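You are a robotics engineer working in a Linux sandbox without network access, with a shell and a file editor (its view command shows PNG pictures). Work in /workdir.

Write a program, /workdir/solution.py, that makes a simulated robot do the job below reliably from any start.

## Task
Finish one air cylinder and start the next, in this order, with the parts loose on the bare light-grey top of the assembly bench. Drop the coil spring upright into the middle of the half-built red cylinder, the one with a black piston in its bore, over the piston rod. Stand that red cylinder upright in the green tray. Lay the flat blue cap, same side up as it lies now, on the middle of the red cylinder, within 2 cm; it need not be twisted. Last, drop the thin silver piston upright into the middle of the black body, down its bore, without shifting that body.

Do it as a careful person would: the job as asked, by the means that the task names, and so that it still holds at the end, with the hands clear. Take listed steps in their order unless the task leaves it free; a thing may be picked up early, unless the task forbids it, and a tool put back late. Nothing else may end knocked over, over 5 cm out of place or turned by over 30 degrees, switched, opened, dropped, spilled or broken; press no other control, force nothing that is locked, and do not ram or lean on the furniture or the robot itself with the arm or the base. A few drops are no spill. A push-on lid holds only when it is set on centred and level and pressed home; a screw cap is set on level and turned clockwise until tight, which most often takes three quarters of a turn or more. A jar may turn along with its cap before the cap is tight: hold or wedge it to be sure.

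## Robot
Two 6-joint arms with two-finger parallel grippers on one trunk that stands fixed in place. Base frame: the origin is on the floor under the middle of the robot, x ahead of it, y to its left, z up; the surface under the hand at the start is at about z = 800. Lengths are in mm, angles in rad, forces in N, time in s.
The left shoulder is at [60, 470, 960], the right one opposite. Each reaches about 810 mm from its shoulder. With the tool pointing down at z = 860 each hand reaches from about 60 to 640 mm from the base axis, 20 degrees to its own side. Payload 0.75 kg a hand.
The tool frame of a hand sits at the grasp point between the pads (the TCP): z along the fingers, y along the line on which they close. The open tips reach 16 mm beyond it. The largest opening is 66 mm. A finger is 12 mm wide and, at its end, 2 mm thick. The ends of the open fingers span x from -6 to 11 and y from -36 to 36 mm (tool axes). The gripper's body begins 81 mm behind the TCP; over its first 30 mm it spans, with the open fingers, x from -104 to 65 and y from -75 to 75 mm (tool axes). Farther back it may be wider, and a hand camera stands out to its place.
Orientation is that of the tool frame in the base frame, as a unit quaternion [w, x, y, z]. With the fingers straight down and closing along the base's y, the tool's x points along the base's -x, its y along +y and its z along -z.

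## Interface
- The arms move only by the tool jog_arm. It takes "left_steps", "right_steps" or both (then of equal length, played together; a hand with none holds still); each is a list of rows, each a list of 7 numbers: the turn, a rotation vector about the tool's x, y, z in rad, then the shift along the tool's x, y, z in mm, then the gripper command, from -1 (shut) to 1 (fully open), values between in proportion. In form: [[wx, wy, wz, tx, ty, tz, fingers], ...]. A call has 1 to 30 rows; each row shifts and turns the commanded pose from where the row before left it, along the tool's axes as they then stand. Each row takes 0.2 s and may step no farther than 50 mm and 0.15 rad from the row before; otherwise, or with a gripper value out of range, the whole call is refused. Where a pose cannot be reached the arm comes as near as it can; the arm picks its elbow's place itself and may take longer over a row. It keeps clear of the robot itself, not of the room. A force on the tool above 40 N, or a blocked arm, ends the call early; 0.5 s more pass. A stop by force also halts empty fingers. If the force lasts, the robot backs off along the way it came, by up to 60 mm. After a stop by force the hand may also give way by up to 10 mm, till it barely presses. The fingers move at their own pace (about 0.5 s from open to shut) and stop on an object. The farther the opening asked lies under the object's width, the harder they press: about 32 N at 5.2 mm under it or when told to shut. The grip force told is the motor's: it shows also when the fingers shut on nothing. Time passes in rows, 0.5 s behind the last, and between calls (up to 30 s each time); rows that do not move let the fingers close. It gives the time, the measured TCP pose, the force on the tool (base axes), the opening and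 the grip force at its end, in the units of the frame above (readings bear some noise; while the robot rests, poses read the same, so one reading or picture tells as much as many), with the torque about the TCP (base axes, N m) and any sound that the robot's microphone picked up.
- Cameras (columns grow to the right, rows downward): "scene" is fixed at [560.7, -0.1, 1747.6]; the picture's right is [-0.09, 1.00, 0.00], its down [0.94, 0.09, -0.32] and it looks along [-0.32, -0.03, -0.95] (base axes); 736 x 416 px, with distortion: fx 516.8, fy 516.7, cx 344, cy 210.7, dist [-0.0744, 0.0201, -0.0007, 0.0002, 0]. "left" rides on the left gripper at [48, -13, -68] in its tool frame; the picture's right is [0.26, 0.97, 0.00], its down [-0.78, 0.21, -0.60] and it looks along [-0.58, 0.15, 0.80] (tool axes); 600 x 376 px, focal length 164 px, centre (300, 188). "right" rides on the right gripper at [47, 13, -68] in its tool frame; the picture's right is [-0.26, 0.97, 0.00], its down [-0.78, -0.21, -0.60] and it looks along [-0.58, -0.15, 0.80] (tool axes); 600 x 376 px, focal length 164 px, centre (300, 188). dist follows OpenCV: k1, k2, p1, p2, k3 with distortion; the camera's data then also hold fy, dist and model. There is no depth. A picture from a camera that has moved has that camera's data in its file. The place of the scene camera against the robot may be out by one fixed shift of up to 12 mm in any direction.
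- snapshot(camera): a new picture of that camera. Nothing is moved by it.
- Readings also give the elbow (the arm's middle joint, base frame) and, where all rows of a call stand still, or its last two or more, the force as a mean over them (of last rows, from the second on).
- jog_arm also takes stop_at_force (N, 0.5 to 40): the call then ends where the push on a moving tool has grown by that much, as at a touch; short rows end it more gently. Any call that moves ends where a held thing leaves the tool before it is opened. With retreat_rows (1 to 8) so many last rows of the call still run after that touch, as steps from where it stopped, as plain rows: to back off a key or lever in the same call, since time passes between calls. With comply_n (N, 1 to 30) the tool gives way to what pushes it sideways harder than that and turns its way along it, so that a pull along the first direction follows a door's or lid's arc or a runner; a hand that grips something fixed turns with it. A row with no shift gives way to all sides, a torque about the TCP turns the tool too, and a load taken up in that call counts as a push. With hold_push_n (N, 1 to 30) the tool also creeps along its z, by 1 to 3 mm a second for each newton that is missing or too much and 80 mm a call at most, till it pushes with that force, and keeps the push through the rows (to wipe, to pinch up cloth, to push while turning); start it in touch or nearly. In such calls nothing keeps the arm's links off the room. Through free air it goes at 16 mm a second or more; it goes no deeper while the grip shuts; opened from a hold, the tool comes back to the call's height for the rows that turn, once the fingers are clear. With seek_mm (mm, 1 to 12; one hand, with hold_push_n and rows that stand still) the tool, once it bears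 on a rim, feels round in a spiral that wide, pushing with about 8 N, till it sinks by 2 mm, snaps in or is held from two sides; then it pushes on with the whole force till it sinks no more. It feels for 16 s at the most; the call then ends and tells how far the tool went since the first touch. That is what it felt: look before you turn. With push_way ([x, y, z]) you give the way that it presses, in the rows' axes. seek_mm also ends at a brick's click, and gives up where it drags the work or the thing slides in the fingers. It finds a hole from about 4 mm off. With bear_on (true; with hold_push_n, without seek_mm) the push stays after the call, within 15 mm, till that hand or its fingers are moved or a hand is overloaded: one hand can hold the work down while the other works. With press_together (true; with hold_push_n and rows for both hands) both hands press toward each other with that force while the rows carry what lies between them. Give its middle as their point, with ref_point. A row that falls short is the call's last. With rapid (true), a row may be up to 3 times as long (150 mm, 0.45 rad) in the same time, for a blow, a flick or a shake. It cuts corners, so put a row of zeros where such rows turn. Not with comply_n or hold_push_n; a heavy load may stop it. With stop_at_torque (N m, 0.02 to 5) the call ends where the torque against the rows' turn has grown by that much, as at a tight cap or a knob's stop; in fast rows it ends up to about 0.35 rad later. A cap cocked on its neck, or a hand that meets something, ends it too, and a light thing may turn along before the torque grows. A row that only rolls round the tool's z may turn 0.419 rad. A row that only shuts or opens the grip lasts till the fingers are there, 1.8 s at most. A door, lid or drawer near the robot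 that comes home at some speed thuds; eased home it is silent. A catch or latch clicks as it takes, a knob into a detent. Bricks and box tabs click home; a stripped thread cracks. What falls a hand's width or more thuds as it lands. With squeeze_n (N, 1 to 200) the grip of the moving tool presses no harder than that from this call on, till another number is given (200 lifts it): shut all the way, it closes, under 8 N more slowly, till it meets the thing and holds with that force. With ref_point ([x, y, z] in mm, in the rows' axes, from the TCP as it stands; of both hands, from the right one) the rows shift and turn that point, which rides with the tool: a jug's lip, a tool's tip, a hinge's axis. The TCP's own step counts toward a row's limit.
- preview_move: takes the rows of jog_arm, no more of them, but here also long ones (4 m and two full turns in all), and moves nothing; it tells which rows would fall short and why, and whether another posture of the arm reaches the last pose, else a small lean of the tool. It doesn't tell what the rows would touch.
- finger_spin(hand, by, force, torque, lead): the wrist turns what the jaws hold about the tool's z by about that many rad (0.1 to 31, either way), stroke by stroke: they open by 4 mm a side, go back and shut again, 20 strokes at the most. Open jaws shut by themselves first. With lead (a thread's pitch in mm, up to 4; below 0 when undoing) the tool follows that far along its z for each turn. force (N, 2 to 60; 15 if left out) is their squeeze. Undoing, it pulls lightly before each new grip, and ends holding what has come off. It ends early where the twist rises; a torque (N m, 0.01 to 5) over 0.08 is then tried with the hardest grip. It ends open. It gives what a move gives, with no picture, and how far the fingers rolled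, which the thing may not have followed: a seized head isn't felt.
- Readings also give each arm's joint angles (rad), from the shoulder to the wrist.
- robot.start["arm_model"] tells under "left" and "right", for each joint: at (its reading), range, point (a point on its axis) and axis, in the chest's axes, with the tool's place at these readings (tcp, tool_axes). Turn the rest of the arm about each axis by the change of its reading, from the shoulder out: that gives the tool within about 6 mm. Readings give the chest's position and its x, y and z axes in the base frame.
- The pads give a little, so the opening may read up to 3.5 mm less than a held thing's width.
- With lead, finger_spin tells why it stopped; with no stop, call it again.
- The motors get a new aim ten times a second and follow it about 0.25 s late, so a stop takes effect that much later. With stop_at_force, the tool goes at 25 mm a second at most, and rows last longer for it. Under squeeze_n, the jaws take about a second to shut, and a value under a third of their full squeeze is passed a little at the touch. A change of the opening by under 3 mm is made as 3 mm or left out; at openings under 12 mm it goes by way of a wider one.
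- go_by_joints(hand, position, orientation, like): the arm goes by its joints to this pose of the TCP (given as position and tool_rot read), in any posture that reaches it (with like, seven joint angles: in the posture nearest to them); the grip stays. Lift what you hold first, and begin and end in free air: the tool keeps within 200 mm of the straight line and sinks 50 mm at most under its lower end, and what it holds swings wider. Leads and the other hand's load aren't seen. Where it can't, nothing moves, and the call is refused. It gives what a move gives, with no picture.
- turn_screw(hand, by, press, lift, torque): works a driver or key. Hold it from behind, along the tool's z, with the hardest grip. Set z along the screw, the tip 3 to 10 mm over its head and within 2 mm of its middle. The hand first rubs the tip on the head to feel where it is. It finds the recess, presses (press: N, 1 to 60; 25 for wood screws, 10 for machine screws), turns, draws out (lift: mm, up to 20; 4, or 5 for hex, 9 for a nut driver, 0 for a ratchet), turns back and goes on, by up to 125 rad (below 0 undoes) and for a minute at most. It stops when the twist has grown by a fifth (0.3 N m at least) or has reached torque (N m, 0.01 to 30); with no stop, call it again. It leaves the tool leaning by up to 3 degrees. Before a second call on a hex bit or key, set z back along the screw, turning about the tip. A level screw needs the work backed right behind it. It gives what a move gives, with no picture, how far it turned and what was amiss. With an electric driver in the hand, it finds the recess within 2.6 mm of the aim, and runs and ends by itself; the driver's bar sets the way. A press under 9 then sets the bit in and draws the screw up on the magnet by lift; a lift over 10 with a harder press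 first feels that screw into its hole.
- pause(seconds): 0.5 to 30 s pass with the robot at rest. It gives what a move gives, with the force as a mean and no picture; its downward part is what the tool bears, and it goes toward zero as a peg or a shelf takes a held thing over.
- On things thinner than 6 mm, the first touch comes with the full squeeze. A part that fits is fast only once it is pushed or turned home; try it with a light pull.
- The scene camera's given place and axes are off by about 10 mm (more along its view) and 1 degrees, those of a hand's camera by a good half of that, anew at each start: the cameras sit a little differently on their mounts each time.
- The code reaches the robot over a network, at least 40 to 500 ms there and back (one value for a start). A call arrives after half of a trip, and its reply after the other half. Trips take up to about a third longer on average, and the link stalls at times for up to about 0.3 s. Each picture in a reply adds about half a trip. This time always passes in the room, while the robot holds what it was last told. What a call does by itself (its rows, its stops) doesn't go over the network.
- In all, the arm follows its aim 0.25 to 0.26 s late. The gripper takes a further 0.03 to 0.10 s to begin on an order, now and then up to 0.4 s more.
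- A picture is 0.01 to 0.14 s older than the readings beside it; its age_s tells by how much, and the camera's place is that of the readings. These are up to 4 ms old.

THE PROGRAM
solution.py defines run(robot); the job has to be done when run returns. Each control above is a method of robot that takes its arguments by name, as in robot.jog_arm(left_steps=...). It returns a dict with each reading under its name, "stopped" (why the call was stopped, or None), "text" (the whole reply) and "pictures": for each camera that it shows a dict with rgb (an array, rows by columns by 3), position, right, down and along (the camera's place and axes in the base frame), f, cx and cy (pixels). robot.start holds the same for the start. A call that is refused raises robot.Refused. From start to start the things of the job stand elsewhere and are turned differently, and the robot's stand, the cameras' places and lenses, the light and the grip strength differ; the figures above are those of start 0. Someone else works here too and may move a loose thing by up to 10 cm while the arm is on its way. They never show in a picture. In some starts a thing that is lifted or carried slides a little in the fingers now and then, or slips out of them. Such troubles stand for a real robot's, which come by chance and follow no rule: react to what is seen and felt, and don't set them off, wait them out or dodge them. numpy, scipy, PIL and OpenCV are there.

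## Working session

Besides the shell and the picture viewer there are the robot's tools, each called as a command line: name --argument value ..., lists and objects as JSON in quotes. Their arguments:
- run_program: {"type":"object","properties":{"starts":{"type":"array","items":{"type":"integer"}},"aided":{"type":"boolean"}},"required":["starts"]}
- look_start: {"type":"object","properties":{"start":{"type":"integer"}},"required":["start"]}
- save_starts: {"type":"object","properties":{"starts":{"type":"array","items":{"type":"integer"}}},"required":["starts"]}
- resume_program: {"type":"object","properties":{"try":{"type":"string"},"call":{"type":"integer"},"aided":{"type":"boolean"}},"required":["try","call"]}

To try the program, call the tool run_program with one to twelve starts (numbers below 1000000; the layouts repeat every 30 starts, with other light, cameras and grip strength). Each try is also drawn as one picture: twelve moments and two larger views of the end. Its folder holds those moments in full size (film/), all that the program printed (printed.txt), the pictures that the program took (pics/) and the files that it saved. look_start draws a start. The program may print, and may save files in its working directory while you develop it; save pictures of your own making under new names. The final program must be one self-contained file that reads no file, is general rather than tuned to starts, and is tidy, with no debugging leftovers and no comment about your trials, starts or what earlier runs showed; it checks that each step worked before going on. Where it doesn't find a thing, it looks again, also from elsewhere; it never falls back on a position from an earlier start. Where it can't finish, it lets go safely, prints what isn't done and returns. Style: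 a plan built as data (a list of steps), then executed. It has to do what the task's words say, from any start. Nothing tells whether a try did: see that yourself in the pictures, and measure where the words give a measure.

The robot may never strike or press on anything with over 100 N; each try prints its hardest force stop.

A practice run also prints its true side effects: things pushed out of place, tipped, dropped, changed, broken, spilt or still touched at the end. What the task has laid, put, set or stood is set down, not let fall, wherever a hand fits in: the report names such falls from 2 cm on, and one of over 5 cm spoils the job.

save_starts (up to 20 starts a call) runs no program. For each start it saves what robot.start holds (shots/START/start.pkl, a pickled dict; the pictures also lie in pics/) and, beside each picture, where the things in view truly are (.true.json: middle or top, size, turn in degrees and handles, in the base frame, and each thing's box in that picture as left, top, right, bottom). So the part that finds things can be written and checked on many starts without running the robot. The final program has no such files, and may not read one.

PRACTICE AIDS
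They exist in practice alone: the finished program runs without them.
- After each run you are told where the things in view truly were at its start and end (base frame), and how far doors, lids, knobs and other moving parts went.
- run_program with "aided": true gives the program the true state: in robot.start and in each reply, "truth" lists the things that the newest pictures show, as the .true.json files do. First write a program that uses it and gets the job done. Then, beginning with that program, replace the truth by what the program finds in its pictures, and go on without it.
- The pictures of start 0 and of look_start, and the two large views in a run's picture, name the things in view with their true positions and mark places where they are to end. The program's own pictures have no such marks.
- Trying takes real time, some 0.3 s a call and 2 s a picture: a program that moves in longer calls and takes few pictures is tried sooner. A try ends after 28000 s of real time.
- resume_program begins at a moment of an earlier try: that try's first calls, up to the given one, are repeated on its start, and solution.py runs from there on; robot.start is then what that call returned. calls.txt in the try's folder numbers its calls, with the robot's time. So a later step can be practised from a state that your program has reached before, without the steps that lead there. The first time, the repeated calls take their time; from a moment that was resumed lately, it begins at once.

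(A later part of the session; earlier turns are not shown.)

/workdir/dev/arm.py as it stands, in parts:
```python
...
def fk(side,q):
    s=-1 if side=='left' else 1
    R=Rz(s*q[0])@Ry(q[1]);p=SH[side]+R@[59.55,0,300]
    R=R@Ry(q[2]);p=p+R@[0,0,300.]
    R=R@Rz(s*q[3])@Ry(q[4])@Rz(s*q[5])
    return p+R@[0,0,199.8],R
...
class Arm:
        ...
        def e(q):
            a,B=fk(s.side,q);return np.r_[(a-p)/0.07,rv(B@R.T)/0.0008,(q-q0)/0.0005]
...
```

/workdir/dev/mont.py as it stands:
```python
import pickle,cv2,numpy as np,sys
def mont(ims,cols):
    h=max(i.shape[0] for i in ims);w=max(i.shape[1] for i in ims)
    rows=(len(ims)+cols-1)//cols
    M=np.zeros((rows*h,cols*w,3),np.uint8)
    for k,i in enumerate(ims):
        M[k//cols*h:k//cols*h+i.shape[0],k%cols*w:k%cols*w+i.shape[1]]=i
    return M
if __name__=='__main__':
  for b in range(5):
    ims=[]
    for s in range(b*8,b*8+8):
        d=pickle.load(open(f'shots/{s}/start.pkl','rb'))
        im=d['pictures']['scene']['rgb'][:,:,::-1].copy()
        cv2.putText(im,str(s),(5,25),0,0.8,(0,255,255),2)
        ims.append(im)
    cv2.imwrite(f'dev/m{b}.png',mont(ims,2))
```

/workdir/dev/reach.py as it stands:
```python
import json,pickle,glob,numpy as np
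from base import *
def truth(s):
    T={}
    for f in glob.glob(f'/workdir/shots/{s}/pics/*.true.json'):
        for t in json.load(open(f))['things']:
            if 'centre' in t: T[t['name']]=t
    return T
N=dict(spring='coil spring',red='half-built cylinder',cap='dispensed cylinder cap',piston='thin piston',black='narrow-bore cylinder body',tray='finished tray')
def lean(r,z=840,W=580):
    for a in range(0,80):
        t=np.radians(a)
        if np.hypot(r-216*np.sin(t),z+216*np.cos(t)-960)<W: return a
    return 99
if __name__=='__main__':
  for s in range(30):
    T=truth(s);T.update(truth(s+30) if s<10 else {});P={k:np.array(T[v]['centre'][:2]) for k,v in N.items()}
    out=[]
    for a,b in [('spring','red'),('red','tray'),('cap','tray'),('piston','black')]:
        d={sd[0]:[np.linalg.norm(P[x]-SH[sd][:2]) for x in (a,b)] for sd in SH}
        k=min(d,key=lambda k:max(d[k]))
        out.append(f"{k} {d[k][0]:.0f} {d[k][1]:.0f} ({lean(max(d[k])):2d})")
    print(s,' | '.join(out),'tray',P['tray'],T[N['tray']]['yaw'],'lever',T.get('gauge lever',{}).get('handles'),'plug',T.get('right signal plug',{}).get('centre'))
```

run_program --starts '[0,15,21,8]' --aided true

```text
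start 0: the program ran to its end; ended at 282 s after 199 calls; force stops 0; side effects: none; picture: runs/005_start0/film.png
truly, at the start (base frame, mm): coil spring middle [526.0, 78.0, 807.0], turned -141.0 degrees; half-built cylinder middle [475.0, 50.0, 812.0], turned -90.0 degrees; finished tray top [448.0, -218.0, 803.0], turned 133.0 degrees; dispensed cylinder cap middle [299.0, 30.0, 804.0], turned 59.0 degrees; thin piston middle [282.0, 207.0, 810.0], turned -44.0 degrees; narrow-bore cylinder body middle [501.0, 213.0, 811.0], turned 100.0 degrees; finished tray middle [448.0, -218.0, 807.0], turned 133.0 degrees; wide piston middle [475.0, 50.0, 813.0], turned -105.0 degrees; gauge lever middle [657.0, -323.0, 940.0], turned to -0.0 degrees (shut 0.0, open 55.0); right signal plug middle [707.0, -38.0, 851.0], turned -90.0 degrees; right signal cable middle [741.0, -11.0, 862.0]
truly, at the end (base frame, mm): coil spring middle [526.0, 78.0, 807.0], turned -141.0 degrees; half-built cylinder middle [474.0, 50.0, 812.0], turned -88.0 degrees; finished tray top [448.0, -218.0, 803.0], turned 133.0 degrees; dispensed cylinder cap middle [299.0, 30.0, 804.0], turned 59.0 degrees; thin piston middle [327.0, 125.0, 810.0], turned -47.0 degrees; narrow-bore cylinder body middle [501.0, 213.0, 811.0], turned 100.0 degrees; wide piston middle [474.0, 50.0, 813.0], turned -103.0 degrees; finished tray middle [448.0, -218.0, 807.0], turned 133.0 degrees; gauge lever middle [657.0, -323.0, 940.0], turned to -0.0 degrees (shut 0.0, open 55.0); leak tester guard middle [716.0, -480.0, 867.0], turned to 0.0 degrees (shut 0.0, open 100.0)
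truly, parts that move: gauge lever turns from 0 (shut) to 55 (open) degrees: -0 at the start, -0 to -0 on the way, -0 at the end; gauge foot slides from 0 (shut) to 58 (open) mm: -0 at the start, -0 to -0 on the way, -0 at the end; leak tester guard turns from 0 (shut) to 100 (open) degrees: 0 at the start, 0 to 0 on the way, 0 at the end
0.84 -2.85] err [2.64 0.83 0.88 2.09 0.48 2.56 0.91 1.04] adj [-0.  4.  3.  3.  4.  4. -2. -4. -4. -2. -2. -4.] [13.2, -10.0, 1.5]
left spring3 [ 0.73  0.74  1.21 -0.12  0.81 -2.84] err [4.16 3.87 1.25 0.8  0.92 0.65 1.08 0.47] adj [ 0. -2.  4.  3.  5. -1. -2. -6. -2. -0.  0. -7.] [-3.2, 2.4, -1.5]
left spring4 [ 0.73  0.64  1.39 -0.14  0.73 -2.82] err [1.61 1.72 0.76 1.31 1.34 1.42 0.93 4.56] adj [ -1.   2.   7.   5.   2.  -3.  -3.  -4.  -4.   5.  -2. -10.] [-4.9, 3.1, -4.1]
left spring5 [ 0.74  0.45  1.48 -0.12  0.82 -2.84] err [1.68] adj [-0.  2.  6. -1.  3. -3. -3. -5. -4.  5. -2. -5.] [5.1, -4.4, 0.6]
left red0 [ 0.83  0.39  1.58 -0.13  0.79 -2.83] err [1.38] adj [-1.  2.  5.  3.  3. -6. -3. -6. -4.  5. -4. -5.] [1.5, -1.6, -1.7]
left red1 [ 0.83  0.62  1.29 -0.12  0.84 -2.84] err [2.83 1.53 2.98 0.69 1.73 1.4  1.16 1.29] adj [-1. -2.  8.  4.  6. -2. -3. -5. -1.  3. -3. -5.] [-9.2, 9.8, -4.9]
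left red2 [ 0.83  0.66  1.32 -0.13  0.78 -2.83] err [0.69 0.76 0.79 1.31 1.44 1.63 1.43 0.71] adj [ -0.   0.   0.   4.   6.   4.  -2.  -2.  -2.  -4.   0. -10.] [1.4, -0.9, -1.0]
left red3 [ 0.83  0.67  1.33 -0.13  0.76 -2.83] err [1.3  1.02 0.92 1.23 0.36 1.66 1.75 1.33] adj [-1.  2.  2.  4.  5.  0. -3. -2. -4. -0. -4. -9.] [4.1, -4.7, -0.8]
left red4 [ 0.83  0.58  1.5  -0.15  0.68 -2.81] err [1.27 0.55 0.46 1.59 0.76 0.67 1.5  0.76] adj [ 1.  2.  2.  1.  5. -1. -2. -2.  1. -2. -6. -3.] [-1.6, 2.6, -1.7]
left red5 [ 0.83  0.39  1.58 -0.13  0.79 -2.83] err [0.84] adj [ 0.  2.  3.  5.  3. -1. -2. -4.  1. -2. -6. -4.] [4.9, -3.8, -2.4]
left cap0 [ 1.12  0.13  1.97 -0.16  0.66 -2.79] err [1.68] adj [-2.  2.  5.  5.  3. -6. -2. -4.  1.  0. -6. -4.] [-1.5, 0.8, -3.8]
left cap1 [ 1.11  0.35  1.76 -0.15  0.65 -2.8 ] err [1.62 0.75 0.67 0.46 0.57 0.69 0.87 0.79] adj [ -2.  -1.   6.   7.   4.  -2.  -4.  -4.   2.  -0.  -5. -10.] [-1.2, -0.5, -1.7]
left cap2 [ 1.11  0.4   1.78 -0.17  0.58 -2.78] err [0.99 0.83 0.84 2.28 1.7  0.71 1.76 0.81] adj [-2.  1.  3.  2.  5.  3. -1. -3. -2. -4. -4. -1.] [1.5, -2.4, -2.6]
left cap3 [ 1.11  0.41  1.79 -0.18  0.55 -2.77] err [1.76 2.2  2.06 1.32 0.66 1.56 0.87 0.99] adj [-6. -2.  4.  7.  7. -5. -1. -2. -4.  0. -4. -8.] [2.1, 0.0, -1.0]
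left cap4 [ 1.12  0.34  1.92 -0.2   0.5  -2.74] err [2.89 2.03 2.51 0.87 0.9  2.44 1.87 0.93] adj [ -0.   2.   3.   9.   7.   2.  -2.  -4.  -4.  -3.  -6. -13.] [0.4, -3.7, 0.2]
left cap5 [ 1.12  0.13  1.97 -0.16  0.66 -2.79] err [0.7] adj [-0.  2.  3.  7.  6.  2. -2. -3. -4. -3. -6. -8.] [-1.9, 1.6, -3.7]

start 15: the program crashed; ended at 2 s after 2 calls; force stops 0; side effects: none; picture: runs/005_start15/film.png
truly, at the start (base frame, mm): coil spring middle [530.0, -303.0, 807.0], turned -127.0 degrees; half-built cylinder middle [475.0, -262.0, 812.0], turned -90.0 degrees; finished tray top [578.0, -483.0, 803.0], turned 68.0 degrees; dispensed cylinder cap middle [305.0, -319.0, 804.0], turned -2.0 degrees; thin piston middle [463.0, -171.0, 810.0], turned -52.0 degrees; narrow-bore cylinder body middle [548.0, 27.0, 811.0], turned 157.0 degrees; wide piston middle [475.0, -262.0, 813.0], turned -105.0 degrees; gauge lever middle [657.0, -373.0, 940.0], turned to -0.0 degrees (shut 0.0, open 55.0); finished tray middle [578.0, -483.0, 807.0], turned 68.0 degrees; gauge foot middle [708.0, -407.0, 848.0], slid to -0.0 (shut 0.0, open 58.0); leak tester guard middle [716.0, -530.0, 867.0], turned to 0.0 degrees (shut 0.0, open 100.0); right signal plug middle [707.0, -88.0, 851.0], turned -90.0 degrees; test key middle [706.0, -590.0, 845.0], slid to -0.0 (shut 0.0, open 3.0)
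truly, at the end (base frame, mm): coil spring middle [530.0, -303.0, 807.0], turned -127.0 degrees; half-built cylinder middle [475.0, -262.0, 812.0], turned -90.0 degrees; finished tray top [578.0, -483.0, 803.0], turned 68.0 degrees; dispensed cylinder cap middle [305.0, -319.0, 804.0], turned -2.0 degrees; thin piston middle [463.0, -171.0, 810.0], turned -52.0 degrees; narrow-bore cylinder body middle [548.0, 27.0, 811.0], turned 157.0 degrees; wide piston middle [475.0, -262.0, 813.0], turned -105.0 degrees; gauge lever middle [657.0, -373.0, 940.0], turned to -0.0 degrees (shut 0.0, open 55.0); finished tray middle [578.0, -483.0, 807.0], turned 68.0 degrees; gauge foot middle [708.0, -407.0, 848.0], slid to -0.0 (shut 0.0, open 58.0); leak tester guard middle [716.0, -530.0, 867.0], turned to 0.0 degrees (shut 0.0, open 100.0); right signal plug middle [707.0, -88.0, 851.0], turned -90.0 degrees; test key middle [706.0, -590.0, 845.0], slid to -0.0 (shut 0.0, open 3.0)
truly, parts that move: gauge lever turns from 0 (shut) to 55 (open) degrees: -0 at the start, -0 to -0 on the way, -0 at the end; gauge foot slides from 0 (shut) to 58 (open) mm: -0 at the start, -0 to -0 on the way, -0 at the end; leak tester guard turns from 0 (shut) to 100 (open) degrees: 0 at the start, 0 to 0 on the way, 0 at the end; test key slides from 0 (shut) to 3 (open) mm: -0 at the start, -0 to -0 on the way, -0 at the end
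Traceback (most recent call last):
  File "solution.py", line 100, in run
    a.go(np.array([*a.p[:2],1080]),a.R,n=1)
    ~~~~^^^^^^^^^^^^^^^^^^^^^^^^^^^^^^^^^^^
  File "solution.py", line 83, in go
    s.step(goal)
    ~~~~~~^^^^^^
  File "solution.py", line 74, in step
    e=goal-s.q;B=s.band(goal)+s.adj;mid=B.mean(0);act=np.abs(e)>tol;k=(e<0).astype(int);j=np.arange(6)
      ~~~~^~~~
TypeError: unsupported operand type(s) for -: 'NoneType' and 'float'

start 21: the program ran to its end; ended at 278 s after 198 calls; force stops 0; side effects: none; picture: runs/005_start21/film.png
truly, at the start (base frame, mm): coil spring middle [493.0, 41.0, 807.0], turned -81.0 degrees; half-built cylinder middle [525.0, -87.0, 812.0], turned -90.0 degrees; finished tray top [526.0, -356.0, 803.0], turned -158.0 degrees; dispensed cylinder cap middle [462.0, -194.0, 804.0], turned -67.0 degrees; thin piston middle [440.0, -17.0, 810.0], turned 139.0 degrees; narrow-bore cylinder body middle [576.0, 22.0, 811.0], turned -163.0 degrees; finished tray middle [526.0, -356.0, 807.0], turned -158.0 degrees; gauge lever middle [707.0, -272.0, 940.0], turned to -0.0 degrees (shut 0.0, open 55.0); leak tester guard middle [766.0, -430.0, 867.0], turned to 0.0 degrees (shut 0.0, open 100.0); gauge foot middle [758.0, -307.0, 848.0], slid to -0.0 (shut 0.0, open 58.0); wide piston middle [525.0, -87.0, 813.0], turned -105.0 degrees; test key middle [756.0, -490.0, 845.0], slid to -0.0 (shut 0.0, open 3.0); wide-bore cylinder body middle [747.0, 565.0, 981.0], turned -78.0 degrees; parts scale middle [653.0, -710.0, 809.0], turned -90.0 degrees; workpiece pallet middle [805.0, 598.0, 954.0], turned -90.0 degrees; parts scale tare button middle [567.0, -765.0, 819.0], slid to -0.0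 (shut 0.0, open 2.0)
truly, at the end (base frame, mm): coil spring middle [493.0, 41.0, 807.0], turned -81.0 degrees; half-built cylinder middle [525.0, -87.0, 812.0], turned -90.0 degrees; finished tray top [526.0, -356.0, 803.0], turned -158.0 degrees; dispensed cylinder cap middle [462.0, -194.0, 804.0], turned -67.0 degrees; thin piston middle [440.0, -17.0, 810.0], turned 139.0 degrees; narrow-bore cylinder body middle [576.0, 22.0, 811.0], turned -163.0 degrees; finished tray middle [526.0, -356.0, 807.0], turned -158.0 degrees; wide piston middle [525.0, -87.0, 813.0], turned -105.0 degrees; gauge lever middle [707.0, -272.0, 940.0], turned to -0.0 degrees (shut 0.0, open 55.0); gauge foot middle [758.0, -307.0, 848.0], slid to -0.0 (shut 0.0, open 58.0); leak tester guard middle [766.0, -430.0, 867.0], turned to 0.0 degrees (shut 0.0, open 100.0); right signal plug middle [757.0, 12.0, 851.0], turned -90.0 degrees; test key middle [756.0, -490.0, 845.0], slid to -0.0 (shut 0.0, open 3.0)
truly, parts that move: gauge lever turns from 0 (shut) to 55 (open) degrees: -0 at the start, -0 to -0 on the way, -0 at the end; leak tester guard turns from 0 (shut) to 100 (open) degrees: 0 at the start, 0 to 0 on the way, 0 at the end; gauge foot slides from 0 (shut) to 58 (open) mm: -0 at the start, -0 to -0 on the way, -0 at the end; test key slides from 0 (shut) to 3 (open) mm: -0 at the start, -0 to -0 on the way, -0 at the end; parts scale tare button slides from 0 (shut) to 2 (open) mm: -0 at the start, -0 to -0 on the way, -0 at the end; spring shuttle slides from 0 (shut) to 76 (open) mm: 0 at the start, 0 to 0 on the way, 0 at the end
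47] adj [-2. -2.  5.  2. 12.  1. -0. -4. -3. -3. -4. -0.] [-8.1, 9.8, -2.4]
left spring3 [ 0.81  0.74  1.2  -0.12  0.81 -2.84] err [0.68 1.23 1.17 0.87 0.53 0.43 1.05 0.77] adj [-2. -0.  8. -2.  8.  4.  1. -5. -4. -3. -7.  4.] [8.6, -9.5, 0.6]
left spring4 [ 0.82  0.64  1.39 -0.14  0.73 -2.82] err [2.19 1.27 2.76 1.27 0.96 0.92 2.03 0.84] adj [ 1. -0.  6.  2.  7. -2. -1. -0. -7.  3. -2. -4.] [1.5, -2.6, -1.6]
left spring5 [ 0.82  0.45  1.48 -0.12  0.82 -2.84] err [2.25] adj [ 0. -0.  3.  3.  9. -2. -1. -1. -7.  3. -2. -4.] [0.8, -2.5, -1.4]
left park [ 0.54 -0.42  2.11 -0.1   1.11 -2.85] err [1.52] adj [ 0. -0.  1.  2.  8. -2. -0. -2. -7.  3. -2. -2.] [6.7, -5.2, 4.8]
right red0 [ 0.73  0.43  1.51 -0.13  0.81 -2.83] err [1.13] adj [ 1. -1.  2.  2.  6.  7. -0. -1. -2. -6. -5. -2.] [-1.5, -1.6, -3.3]
right red1 [ 0.72  0.67  1.21 -0.12  0.88 -2.85] err [0.69 2.03 1.28 0.16] adj [ 1. -0.  3.  3.  5.  4. -1. -1. -5. -6. -3. -3.] [3.7, 3.7, 0.4]
right red2 [ 0.72  0.7   1.24 -0.12  0.82 -2.84] err [0.7  0.85 0.79 1.15 0.39 0.69 0.99 0.56] adj [-0.  2.  3.  4.  4. -1. -1. -0. -7. -2.  1. -3.] [-3.5, -2.5, -2.8]
right red3 [ 0.72  0.71  1.25 -0.13  0.79 -2.84] err [1.9  0.77 0.62 1.04 0.98 0.83 0.38 0.54] adj [-0.  3.  2. -2. -1.  1. -1. -0. -5. -3. -0. -2.] [-1.6, -1.3, -1.7]
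right red4 [ 0.72  0.62  1.43 -0.14  0.71 -2.82] err [0.88 0.85 1.63 0.6  0.72 0.95 0.64 0.55] adj [-0.  1.  5. -5. -1.  1. -1.  0. -1. -3. -1.  1.] [-0.9, 0.4, -2.4]
right red5 [ 0.73  0.43  1.51 -0.13  0.81 -2.83] err [1.49] adj [ 1.  1.  3. -4.  1.  1. -1.  0. -1. -3. -1.  0.] [-0.9, -2.3, -2.3]
right cap0 [ 0.65  0.09  2.02 -0.16  0.64 -2.78] err [2.07] adj [ 1.  1. -1. -4.  1.  1.  1.  3. -1. -1. -2.  0.] [2.7, 4.4, -2.5]
right cap1 [ 0.64  0.31  1.81 -0.16  0.63 -2.79] err [1.79 1.39 2.11 1.46 0.96 0.53 0.41 0.77] adj [ 1.  0.  2. -2.  1.  1. -2.  2. -3.  3. -0. -2.] [-3.4, -4.0, -1.2]
right cap2 [ 0.64  0.36  1.84 -0.18  0.56 -2.77] err [1.58 0.92 1.15 0.36 0.66 0.99 0.62 1.48] adj [ 1.  1.  1. -5. -5.  4. -2.  2. -4. -1. -3. -0.] [1.8, 0.8, -2.1]
right cap3 [ 0.64  0.38  1.85 -0.19  0.53 -2.76] err [0.56 0.52 0.12] adj [ 1.  1.  2. -7. -2.  8. -2.  2. -4. -3. -4.  5.] [-2.8, -1.7, -1.9]
right cap4 [ 0.65  0.3   1.98 -0.21  0.48 -2.73] err [1.59 0.65 0.76 0.84 0.73 0.64 0.49 0.53] adj [-1.  2.  2. -3.  2. 10. -2.  4. -6. -4. -6. -2.] [-1.5, -2.5, -2.8]
right cap5 [ 0.65  0.09  2.02 -0.16  0.64 -2.78] err [0.67] adj [ 0.  2.  2. -3.  2. 10. -2.  5. -6. -4. -6. -2.] [-1.2, -1.4, -3.2]

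start 8: the program ran to its end; ended at 285 s after 195 calls; force stops 0; side effects: none; picture: runs/005_start8/film.png
truly, at the start (base frame, mm): coil spring middle [475.0, 8.0, 807.0], turned 133.0 degrees; half-built cylinder middle [475.0, -58.0, 812.0], turned -90.0 degrees; finished tray top [470.0, -234.0, 803.0], turned 42.0 degrees; dispensed cylinder cap middle [305.0, -87.0, 804.0], turned 57.0 degrees; thin piston middle [269.0, 115.0, 810.0], turned 154.0 degrees; narrow-bore cylinder body middle [435.0, 122.0, 811.0], turned 63.0 degrees; wide piston middle [475.0, -58.0, 813.0], turned -105.0 degrees; finished tray middle [470.0, -234.0, 807.0], turned 42.0 degrees; left signal plug middle [707.0, 117.0, 851.0], turned -90.0 degrees; wide-bore cylinder body middle [698.0, 315.0, 981.0], turned -78.0 degrees; left signal cable middle [740.0, 151.0, 858.0]
truly, at the end (base frame, mm): coil spring middle [475.0, 8.0, 807.0], turned 133.0 degrees; half-built cylinder middle [475.0, -58.0, 812.0], turned -90.0 degrees; finished tray top [470.0, -234.0, 803.0], turned 42.0 degrees; dispensed cylinder cap middle [305.0, -87.0, 804.0], turned 57.0 degrees; thin piston middle [269.0, 115.0, 810.0], turned 154.0 degrees; narrow-bore cylinder body middle [435.0, 122.0, 811.0], turned 63.0 degrees; wide piston middle [475.0, -58.0, 813.0], turned -105.0 degrees; finished tray middle [470.0, -234.0, 807.0], turned 42.0 degrees; wide-bore cylinder body middle [698.0, 315.0, 981.0], turned -78.0 degrees; workpiece pallet middle [755.0, 348.0, 954.0], turned -90.0 degrees
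-2. -4. -4.] [2.3, -2.6, 0.0]
left spring3 [ 0.87  0.78  1.12 -0.12  0.85 -2.85] err [3.25 3.01 0.99 1.36 0.86 1.25 1.65 0.9 ] adj [-1.  2.  2. 12.  3.  0. -2. -2. -2. -2. -4. -8.] [7.8, -11.4, 0.0]
left spring4 [ 0.87  0.68  1.32 -0.13  0.76 -2.83] err [1.97 1.07 0.77 1.95 2.08 1.74 1.05 0.82] adj [ 0.  0.  8.  6.  4.  4. -3. -4.  0. -5. -8. -4.] [-2.2, 3.6, -3.4]
left spring5 [ 0.87  0.49  1.42 -0.12  0.85 -2.84] err [3.7] adj [ 2.  0.  2.  5.  5.  4. -3. -4.  0. -5. -8. -5.] [6.6, -9.0, 1.8]
left park [ 0.54 -0.42  2.11 -0.1   1.11 -2.85] err [1.02] adj [ 2.  0.  4.  4. -0.  4. -0. -5.  0. -5. -8. -4.] [3.3, -2.5, -1.0]
right red0 [ 0.82  0.38  1.6  -0.13  0.78 -2.83] err [1.94] adj [ 1.  0.  0.  0. -1. -1. -0.  1. -3.  1.  3.  2.] [7.1, 8.4, 0.5]
right red1 [ 0.82  0.61  1.32 -0.12  0.83 -2.84] err [2.05 1.88 1.67 1.12 4.32 3.18 1.04 0.98] adj [ 0.  1.  1.  5.  6. -1. -2.  1. -4.  0. -2. -5.] [3.1, 2.5, -0.4]
right red2 [ 0.82  0.64  1.35 -0.13  0.77 -2.83] err [1.17 2.55 1.53 1.55 0.43 0.63 0.82 1.19] adj [ 0.  2.  1.  1.  5.  4. -3.  1. -6.  2.  1. -4.] [-2.1, -3.7, -2.3]
right red3 [ 0.82  0.65  1.36 -0.13  0.74 -2.83] err [1.29 1.78 1.28 1.38 1.25 0.62 0.92 0.71] adj [ 0.  0.  1.  3.  2.  6. -2. -1. -4. -0.  1. -5.] [0.1, -0.1, -1.8]
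right red4 [ 0.82  0.56  1.53 -0.15  0.67 -2.81] err [1.14 0.6  1.49 1.36 0.7  1.64 0.98 1.2 ] adj [ 0.  3.  4.  4.  3.  7. -2.  2. -6. -5. -4. -6.] [5.0, 5.1, -1.3]
right red5 [ 0.82  0.38  1.6  -0.13  0.78 -2.83] err [0.98] adj [ 0.  3.  6.  4.  4.  7. -2.  0. -6. -5. -4. -6.] [-1.6, -1.4, -2.8]
right cap0 [ 1.06 -0.    2.15 -0.17  0.62 -2.77] err [3.45] adj [  7.   3.   3.   4.   4.  14.  -2.   1.  -6. -11.  -3.  -6.] [-0.2, -0.3, -4.1]
right cap1 [ 1.05  0.22  1.95 -0.17  0.58 -2.77] err [1.08 1.52 0.61 0.97 1.07 1.78 0.39 0.9 ] adj [ 3.  1.  4.  4.  4.  8. -2.  1. -4. -5. -6. -6.] [3.5, 5.1, 0.2]
right cap2 [ 1.05  0.27  1.98 -0.2   0.51 -2.74] err [1.4  1.57 1.04 1.12 0.87 0.79 1.06 0.76] adj [ 0.  4. -1.  3.  9.  6. -0.  3. -6. -6. -3. -2.] [-0.4, -0.6, -3.8]
right cap3 [ 1.05  0.3   1.99 -0.21  0.48 -2.73] err [0.9  0.26] adj [  0.   2.  -0.   1.   9.  10.   0.   3.  -6. -11.  -2.   0.] [1.9, 2.9, -1.8]
right cap4 [ 1.05  0.22  2.11 -0.23  0.43 -2.7 ] err [1.02 0.56 0.62 1.09 1.1  0.54 0.31 1.28] adj [  2.   0.   2.  12.  11.  11.  -2.   2.  -7.  -7.  -5. -14.] [-1.7, -1.6, -3.0]
right cap5 [ 1.06 -0.    2.15 -0.17  0.62 -2.77] err [2.37] adj [ 1.  0. -2.  5. 10. 11. -2.  6. -7. -7. -5. -7.] [-0.1, -1.1, -2.9]
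```

```bash
cd /workdir; cat > dev/snaps.py <<'E'
import sys,pickle,cv2,numpy as np
from mont import mont
def snaps(run): return [e for e in pickle.load(open(f'/workdir/runs/{run}/log.pkl','rb')) if e[0]=='snap']
if __name__=='__main__':
    ims=[]
    for _,c,tag,q,w,o in snaps(sys.argv[1]):
        if tag=='park': continue
        im=o['pictures'][c]['rgb'][:,:,::-1][60:260,180:420]
        im=cv2.resize(im,None,fx=1.4,fy=1.4,interpolation=cv2.INTER_CUBIC)
        cv2.putText(im,c[0]+' '+tag,(3,14),0,0.5,(0,255,255),1);ims.append(im)
    cv2.imwrite('/workdir/dev/a.png',mont(ims,5))
E
python3 dev/snaps.py 005_start0; grep -c '!!' runs/005*/printed.txt
```

```text
runs/005_start0/printed.txt:0
runs/005_start15/printed.txt:0
runs/005_start21/printed.txt:0
runs/005_start8/printed.txt:0
```

View /workdir/dev/a.png

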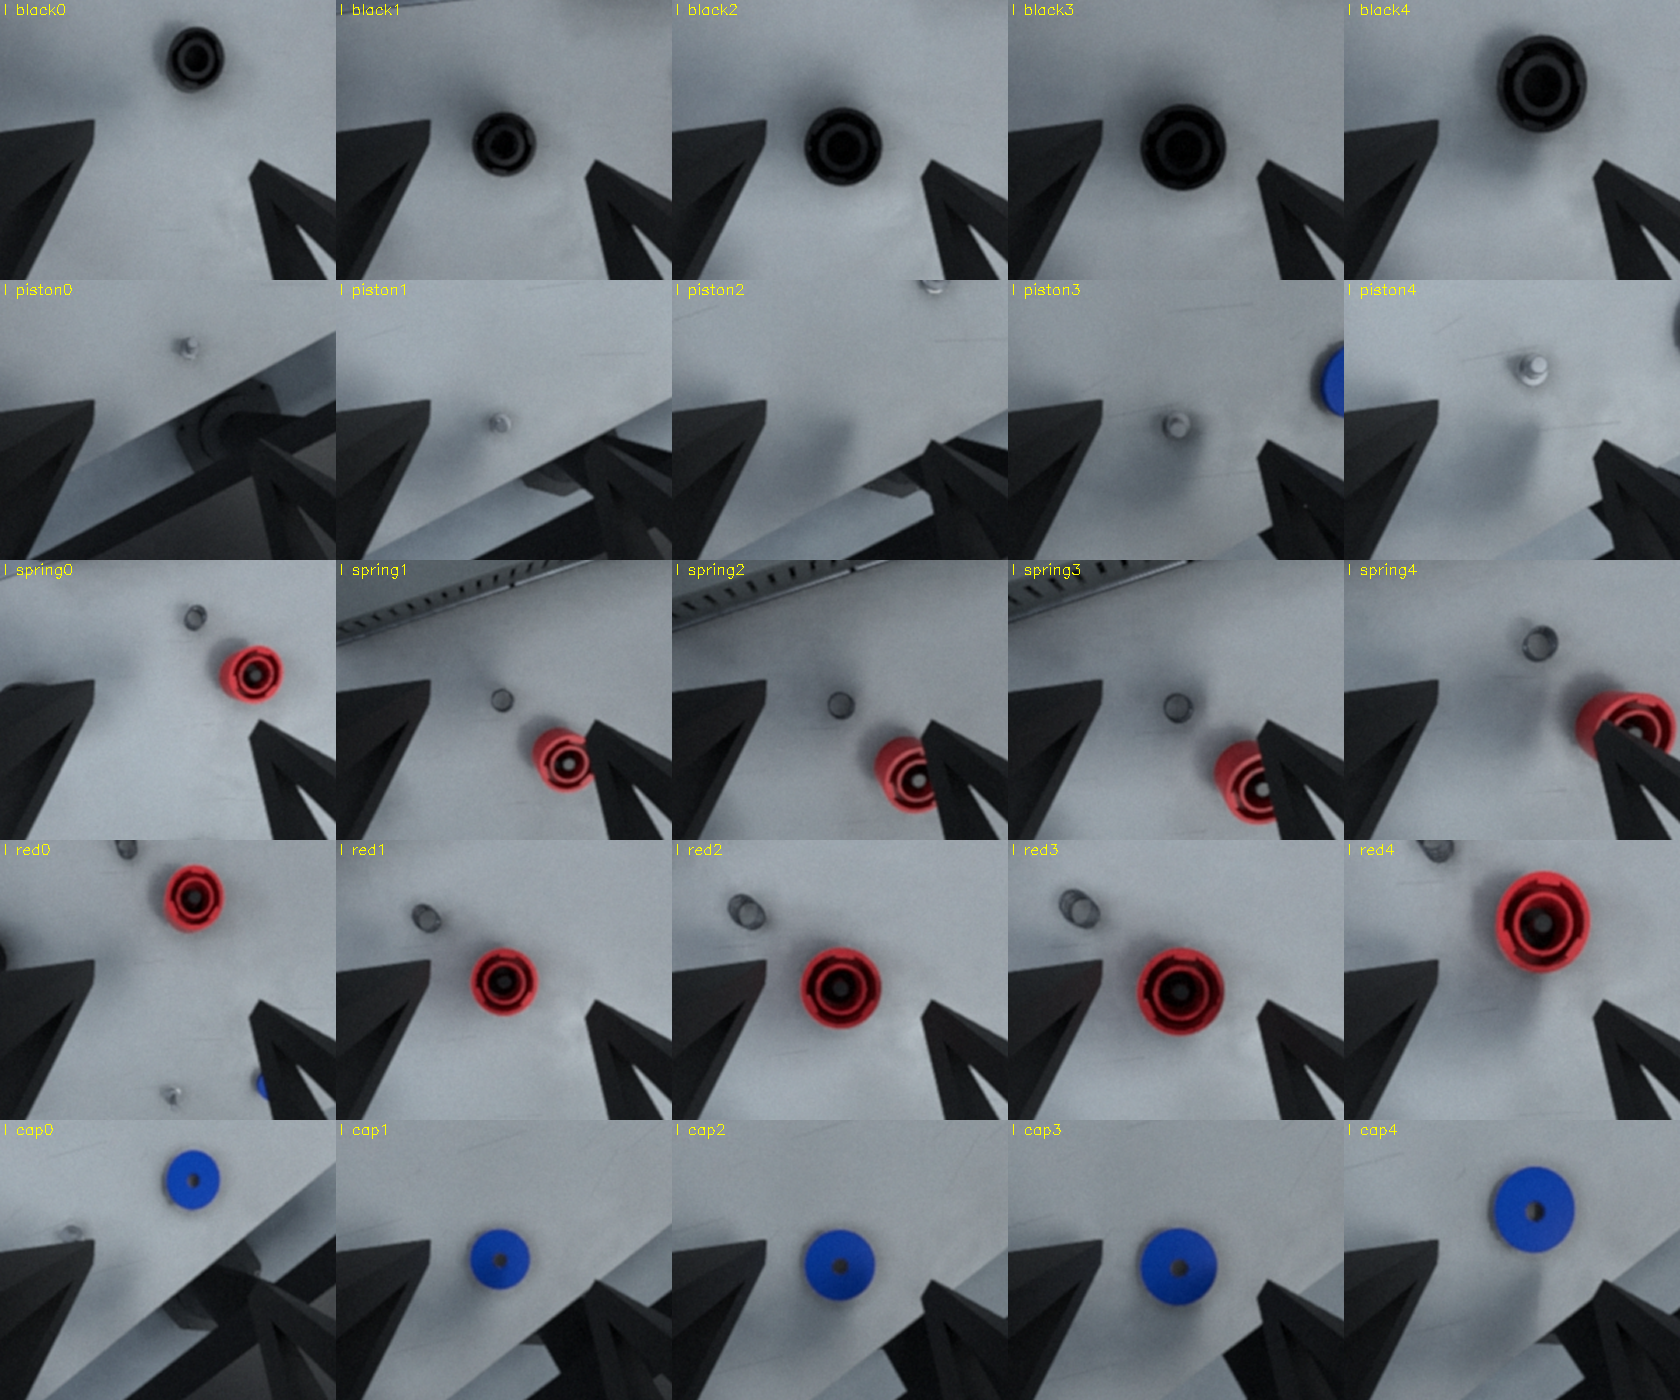

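```bash
cd /workdir && cat > dev/rings.py <<'E'
import numpy as np,cv2,pickle
from scipy import ndimage as ndi
from scipy.optimize import least_squares
from scipy.spatial.transform import Rotation as Rot
from snaps import snaps
from reach import N
from arm import fk
np.set_printoptions(precision=2,suppress=True,linewidth=170)
F=163.7;C0=np.array([299.5,187.5])
def pj(P): return F*P[...,:2]/P[...,2:]+C0
def basis(n):
    a=np.cross(n,[0,1,0.]);a/=np.linalg.norm(a);return a,np.cross(n,a)
# r,h,polarity(outward),channel,kind
MODEL={'black':[(20,22,1,0,'top'),(17.4,22,1,0,'in'),(12.9,22,-1,0,'in'),(8.8,22,1,0,'in'),(20,0,1,0,'foot')],
 'red':[(20,25,-1,1,'top'),(17.4,25,1,0,'in'),(12.9,25,-1,0,'in'),(11,25,1,0,'in'),(20,0,-1,1,'foot')],
 'cap':[(20,8,1,0,'top'),(20,5,1,0,'foot')]}
def chans(rgb,name):
    f=rgb.astype(np.float32)
    if name=='black': return [f.mean(2)]
    if name=='red': return [f[...,0],-(f[...,1]+f[...,2])/2]
    return [f[...,0]]
def circ(c,n,r,h,t):
    a,b=basis(n);u=np.cos(t)[:,None]*a+np.sin(t)[:,None]*b
    return c+h*n+r*u,u
def measure(ch,mask,model,c,n,span):
    out=[];t=np.linspace(0,2*np.pi,90,endpoint=False);s=np.arange(-span-1,span+1.01,0.25)
    for k,(r,h,pol,ci,kind) in enumerate(model):
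        P,u=circ(c,n,r,h,t);uv=pj(P);d=np.roll(uv,-1,0)-np.roll(uv,1,0);nr=np.c_[d[:,1],-d[:,0]];nr/=np.linalg.norm(nr,axis=1)[:,None]
        nr*=np.sign(((pj(P+0.1*u)-uv)*nr).sum(1))[:,None]
        face=-(u*P).sum(1)/np.linalg.norm(P,axis=1)
        ok={'top':face<0,'foot':face>0,'in':face<9}[kind]
        S=uv[:,None]+s[None,:,None]*nr[:,None]
        ok&=ndi.map_coordinates(mask,[S[...,1],S[...,0]],order=0,cval=1).max(1)==0
        pr=ndi.map_coordinates(ch[ci],[S[...,1],S[...,0]],order=1)
        g=pol*ndi.gaussian_filter1d(pr,2.5,axis=1,order=1,mode='nearest')*4
        i=g[:,4:-4].argmax(1)+4;j=np.arange(len(t));a,b,e=g[j,i-1],g[j,i],g[j,i+1]
        ok&=(b>a)&(b>=e)&(b>1.5)
        off=s[i]+0.25*0.5*(a-e)/(a-2*b+e-1e-9)
        out.append((t[ok],(uv+off[:,None]*nr)[ok],nr[ok]))
    return out
def resid(M,dims,c,n):
    return np.concatenate([((pj(circ(c,n,r,h,t)[0])-uv)*nr).sum(1) for (t,uv,nr),(r,h) in zip(M,dims)])
def fit(ch,mask,model,c,n):
    dims=[m[:2] for m in model]
    for it,span in enumerate([12,5,2.5,1.5,1.2,1.2]):
        M=measure(ch,mask,model,c,n,span)
        if it<3: M=[m if md[4]!='in' else (m[0][:0],m[1][:0],m[2][:0]) for m,md in zip(M,model)]
        if sum(len(m[0]) for m in M)<40: return None
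        a,b=basis(n)
        def nn(x): v=n+x[3]*a+x[4]*b;return v/np.linalg.norm(v)
        r=least_squares(lambda x:np.r_[resid(M,dims,c+x[:3],nn(x)),x[3:]*(100 if it<2 or len(model)==2 else 3)],np.zeros(5),loss='cauchy',f_scale=max(0.25,span/6),x_scale=[1,1,1,.01,.01])
        c=c+r.x[:3];n=nn(r.x)
    return c,n,M,np.median(np.abs(r.fun))
def fmask(S,side):
    m=np.max([e[5]['pictures'][side]['rgb'].mean(2) for e in S if e[1]==side],0)<75
    m=ndi.binary_opening(m,iterations=1)
    return ndi.binary_dilation(m,iterations=3).astype(np.uint8)
def collect(run):
    S=snaps(run);out=[];FM={s:fmask(S,s) for s in ['left','right']}
    for _,side,tag,q,w,o in S:
        if side=='scene': continue
        p=o['pictures'][side];Rc=np.array([p['right'],p['down'],p['along']]).T
        T={t['name']:np.array(t['centre']) for t in o['truth'] if 'centre' in t}
        for nm,model in MODEL.items():
            if N[nm] not in T: continue
            X=np.r_[T[N[nm]][:2],800];c0=Rc.T@(X-p['position']);uv=pj(c0)
            if c0[2]<40 or np.linalg.norm(c0)>260 or not(30<uv[0]<570 and 30<uv[1]<346): continue
            r=fit(chans(p['rgb'],nm),FM[side],model,c0,Rc[2])
            if r is None: continue
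            c,n,M,res=r
            if res<0.3 and sum(len(m[0]) for m,md in zip(M,model) if md[4]!='in')>70:
                out.append(dict(side=side,tag=tag,q=q,nm=nm,X=X,c=c,n=n,M=M,res=res,Rc=Rc,pc=p['position']))
    return out
if __name__=='__main__':
    D={}
    for run in ['005_start0','005_start8','005_start21']:
        D[run]=collect(run);print(run)
        for d in D[run]:
            a=np.arctan2(*(fk(d['side'],d['q'])[0]-[60,470 if d['side']=='left' else -470,0])[1::-1]);Y=Rot.from_rotvec([0,0,-a]).as_matrix()
            h=MODEL[d['nm']][0][1]
            print(d['side'][0],d['tag'],d['nm'],'dpos',(Y@(d['Rc']@(d['c']+h*d['n'])+d['pc']-d['X']-[0,0,h])).round(1),'up',np.degrees(Y@d['Rc']@d['n'])[:2].round(1),'res %.2f'%d['res'],[len(m[0]) for m in d['M']])
    pickle.dump(D,open('/workdir/dev/D.pkl','wb'))
E
python3 dev/rings.py | sed 's/  */ /g'
```

```text
005_start0
l black0 black dpos [ 0.5 -1.3 -1.5] up [0.6 0.9] res 0.13 [55, 44, 90, 90, 35]
l black1 black dpos [-0.8 -3.9 -0.2] up [-0.8 0.7] res 0.14 [86, 43, 90, 90, 4]
l black1 red dpos [ 9. -5.8 1.2] up [ 0.1 -0.1] res 0.22 [48, 82, 80, 90, 42]
l black2 black dpos [-0.7 -3.4 0.2] up [-0.4 0.6] res 0.17 [90, 59, 90, 90, 0]
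l black2 red dpos [ 8.8 -4.6 2.2] up [0.1 0.4] res 0.18 [49, 76, 88, 90, 41]
l black3 black dpos [-0.7 -2.9 1.1] up [-0.8 -0. ] res 0.22 [90, 69, 89, 88, 0]
l black3 red dpos [ 8.7 -3.9 2.9] up [-0.4 0.6] res 0.23 [49, 76, 87, 90, 41]
l black4 black dpos [-0.5 -1.7 0.6] up [-1.6 1.9] res 0.23 [72, 68, 89, 90, 18]
l piston1 cap dpos [-3.9 12. 11.2] up [-2.1 8.9] res 0.17 [42, 39]
l piston4 cap dpos [-2.1 8.5 9.3] up [-1.8 9.8] res 0.25 [46, 34]
l red1 red dpos [-1.2 -3.7 -0.3] up [-1.9 0.3] res 0.27 [79, 66, 90, 90, 11]
l red2 red dpos [-1.3 -3.2 0.5] up [-1.6 3. ] res 0.20 [90, 67, 90, 90, 0]
l red3 red dpos [-1.4 -3.1 1.1] up [-1. 1.1] res 0.22 [90, 68, 90, 90, 0]
l red4 red dpos [-1.1 -1.7 0.5] up [-2.4 2.4] res 0.27 [77, 66, 90, 90, 13]
l cap0 cap dpos [ 0.5 -1.5 -1.1] up [-0.1 0.1] res 0.06 [56, 34]
l cap1 cap dpos [-1.2 -4.1 0.2] up [-0. 0.1] res 0.07 [90, 0]
l cap2 cap dpos [-1.3 -3.8 1.5] up [-0. 0.2] res 0.07 [90, 0]
l cap3 cap dpos [-1. -3.5 1.9] up [0. 0.1] res 0.08 [90, 0]
l cap4 cap dpos [-0.9 -2.1 2. ] up [0.1 0.1] res 0.05 [69, 21]
005_start8
l black0 black dpos [ 4.3 -4.5 7.5] up [-1.4 3. ] res 0.13 [56, 65, 90, 90, 34]
l black1 black dpos [ 1.6 -5.4 5.5] up [-2. 3.1] res 0.13 [90, 63, 90, 90, 0]
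l black2 black dpos [ 0.4 -4.1 6.6] up [-3.3 1.2] res 0.17 [90, 63, 90, 90, 0]
l black3 black dpos [ 0.2 -3.6 6.9] up [-2.7 1.6] res 0.18 [90, 66, 90, 90, 0]
l black4 black dpos [ 0.1 -2. 8.3] up [-3.1 3.3] res 0.16 [84, 67, 90, 90, 6]
l spring1 black dpos [-1.8 -9.7 -1.7] up [-3.7 2.8] res 0.10 [37, 55, 90, 90, 41]
r red0 red dpos [ 3.3 -8.2 -0.4] up [ 1.3 -0.6] res 0.23 [55, 67, 90, 90, 34]
r red0 cap dpos [ 4.6 -2. 3.2] up [ 0.6 -0.4] res 0.09 [49, 41]
r red1 black dpos [ 9.8 -7.5 1.7] up [0.5 0. ] res 0.22 [48, 73, 90, 90, 42]
r red1 red dpos [ 2.6 -6.1 0.9] up [-7.6 -1.4] res 0.24 [76, 68, 90, 90, 13]
r red1 cap dpos [4.9 0.1 4.7] up [ 0.9 -0.8] res 0.09 [48, 42]
r red2 black dpos [ 9.7 -7.4 1.8] up [ 0.3 -0.4] res 0.24 [48, 73, 90, 90, 42]
r red2 cap dpos [4.6 0.2 4.4] up [ 1.4 -1. ] res 0.08 [48, 38]
r red3 black dpos [ 9.6 -7.4 2.5] up [ 0.3 -0.6] res 0.28 [48, 73, 90, 90, 42]
r red3 cap dpos [4.2 0.5 4.6] up [ 1.7 -1.2] res 0.08 [48, 38]
r red4 cap dpos [ 4.7 -0.9 4.3] up [ 1.5 -1. ] res 0.08 [49, 37]
r cap0 cap dpos [ 1.8 -8.8 0.9] up [0.4 0.2] res 0.06 [55, 35]
r cap1 cap dpos [ 1.9 -6.1 2.4] up [ 0. -0.1] res 0.06 [90, 0]
r cap2 cap dpos [ 2.1 -6.3 2.8] up [ 0. -0.1] res 0.08 [90, 0]
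r cap3 cap dpos [ 2.2 -6.2 3.3] up [ 0.1 -0.1] res 0.08 [90, 0]
r cap4 cap dpos [ 2.3 -7.1 2.7] up [0.4 0.2] res 0.09 [68, 22]
005_start21
l black0 black dpos [ 11.5 -5.6 -13.3] up [ 4.9 -4.3] res 0.30 [37, 57, 65, 55, 40]
l black0 red dpos [ 11.6 -6.7 -10.3] up [-1. -1.2] res 0.17 [48, 78, 90, 90, 42]
l black1 black dpos [ 6.6 -5.7 -7.6] up [-2.5 -1.1] res 0.15 [78, 66, 90, 90, 12]
l black2 black dpos [ 5.8 -6.3 -7.5] up [-2.9 -0.5] res 0.18 [80, 67, 90, 90, 10]
l black2 red dpos [ 9.1 -8.9 -11.2] up [-1.9 -1. ] res 0.18 [49, 74, 90, 90, 28]
l black3 black dpos [ 5.7 -6.8 -7. ] up [-3.1 -0.4] res 0.21 [81, 62, 85, 90, 9]
l black3 red dpos [ 8.8 -9.1 -10.5] up [-1.8 -0.9] res 0.20 [49, 70, 90, 90, 30]
l black4 red dpos [ 8.5 -9.2 -9.5] up [-1.7 -0.7] res 0.22 [49, 70, 90, 90, 41]
l spring1 red dpos [ 8.9 -4.4 -9.2] up [-1.4 -1.1] res 0.17 [49, 69, 90, 90, 41]
l spring2 red dpos [ 7.8 -5.3 -8.6] up [-1.7 -1.1] res 0.18 [49, 68, 86, 90, 41]
l spring3 red dpos [ 7.5 -5.8 -8.3] up [-1.7 -1.1] res 0.18 [49, 69, 80, 90, 41]
r red1 black dpos [ 1.1 9.1 -6.7] up [-1.4 3.8] res 0.15 [49, 68, 90, 90, 41]
r red2 black dpos [-0.1 11.8 -6.2] up [-1.5 3.5] res 0.20 [50, 71, 84, 90, 40]
r red3 black dpos [-0.7 12.4 -5.8] up [-1.5 3.4] res 0.22 [49, 70, 73, 90, 41]
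r red3 red dpos [ 1.1 7.3 -7.8] up [-1.8 1.6] res 0.30 [67, 66, 90, 90, 17]
r red4 red dpos [ 2.1 9.5 -6.2] up [-1. 3.9] res 0.24 [59, 68, 90, 90, 24]
r cap0 cap dpos [ 3.6 4.7 -4.1] up [-0.3 0.2] res 0.11 [55, 35]
r cap1 red dpos [ 0.7 12.8 -7.3] up [-1.6 3.3] res 0.18 [49, 70, 90, 90, 41]
r cap1 cap dpos [ 2.6 4.2 -6.5] up [-0.1 0.1] res 0.09 [90, 0]
r cap2 red dpos [-0.9 15.4 -6.7] up [-1.8 3. ] res 0.19 [50, 71, 88, 90, 40]
r cap2 cap dpos [ 1.5 6.4 -6.3] up [-0.2 -0. ] res 0.09 [83, 7]
r cap3 cap dpos [ 1.3 7.5 -5.8] up [-0.4 -0.1] res 0.09 [81, 9]
r cap4 cap dpos [ 1.3 9.7 -4.8] up [0. 0.] res 0.14 [62, 28]
```

```bash
cd /workdir && cat > dev/dims.py <<'E'
from rings import *
from scipy.sparse import lil_matrix
D=pickle.load(open('/workdir/dev/D.pkl','rb'))
for nm in ['black','red','cap']:
  for run in D:
    ds=[d for d in D[run] if d['nm']==nm and not d['tag'].startswith('piston')];model=MODEL[nm];K=len(model)
    def f(x):
        dims=np.array([m[:2] for m in model],float)+x[:2*K].reshape(K,2);out=[]
        for i,d in enumerate(ds):
            y=x[2*K+1+5*i:][:5];a,b=basis(d['n']);n=d['n']+y[3]*a+y[4]*b;n/=np.linalg.norm(n)
            pol=np.concatenate([np.full(len(m[0]),md[2] if md[4]=='in' else 1) for m,md in zip(d['M'],model)])
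            out.append(resid(d['M'],dims,d['c']+y[:3],n)+x[2*K]*pol)
        out.append([x[0]*100,x[1]*100,(x[3])*(100 if nm!='cap' else 0),x[2*K]*(100 if nm=='cap' else 0)])
        return np.concatenate(out)
    r=least_squares(f,np.zeros(2*K+1+5*len(ds)),loss='cauchy',f_scale=0.2,x_scale='jac')
    print(nm,run,len(ds),(np.array([m[:2] for m in model],float)+r.x[:2*K].reshape(K,2)).ravel(),'bias',r.x[2*K].round(2),np.median(abs(r.fun)).round(3))
E
python3 dev/dims.py
```

```text
black 005_start0 5 [20.   22.   17.42 22.   11.96 21.88  9.05 22.21 19.46 -2.18] bias -0.59 0.124
black 005_start8 9 [20.   22.   17.34 22.   11.93 21.55  9.05 21.74 20.01  0.25] bias -0.59 0.113
black 005_start21 7 [20.   22.   17.4  22.   12.09 21.77  9.03 21.85 19.91  0.04] bias -0.18 0.105
red 005_start0 7 [20.   25.   17.32 25.   11.97 24.65 10.76 24.75 20.    0.74] bias -0.87 0.108
red 005_start8 2 [20.   25.   17.32 25.   11.87 24.52 10.79 24.93 19.29 -3.82] bias -0.6 0.093
red 005_start21 11 [20.   25.   17.34 25.09 11.9  24.64 10.97 24.84 19.98  0.78] bias -0.57 0.094
cap 005_start0 5 [20.    8.   19.97  5.07] bias -0.0 0.061
cap 005_start8 10 [20.    8.   19.9   5.06] bias -0.0 0.074
cap 005_start21 5 [20.    8.   20.01  7.32] bias 0.0 0.073
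```

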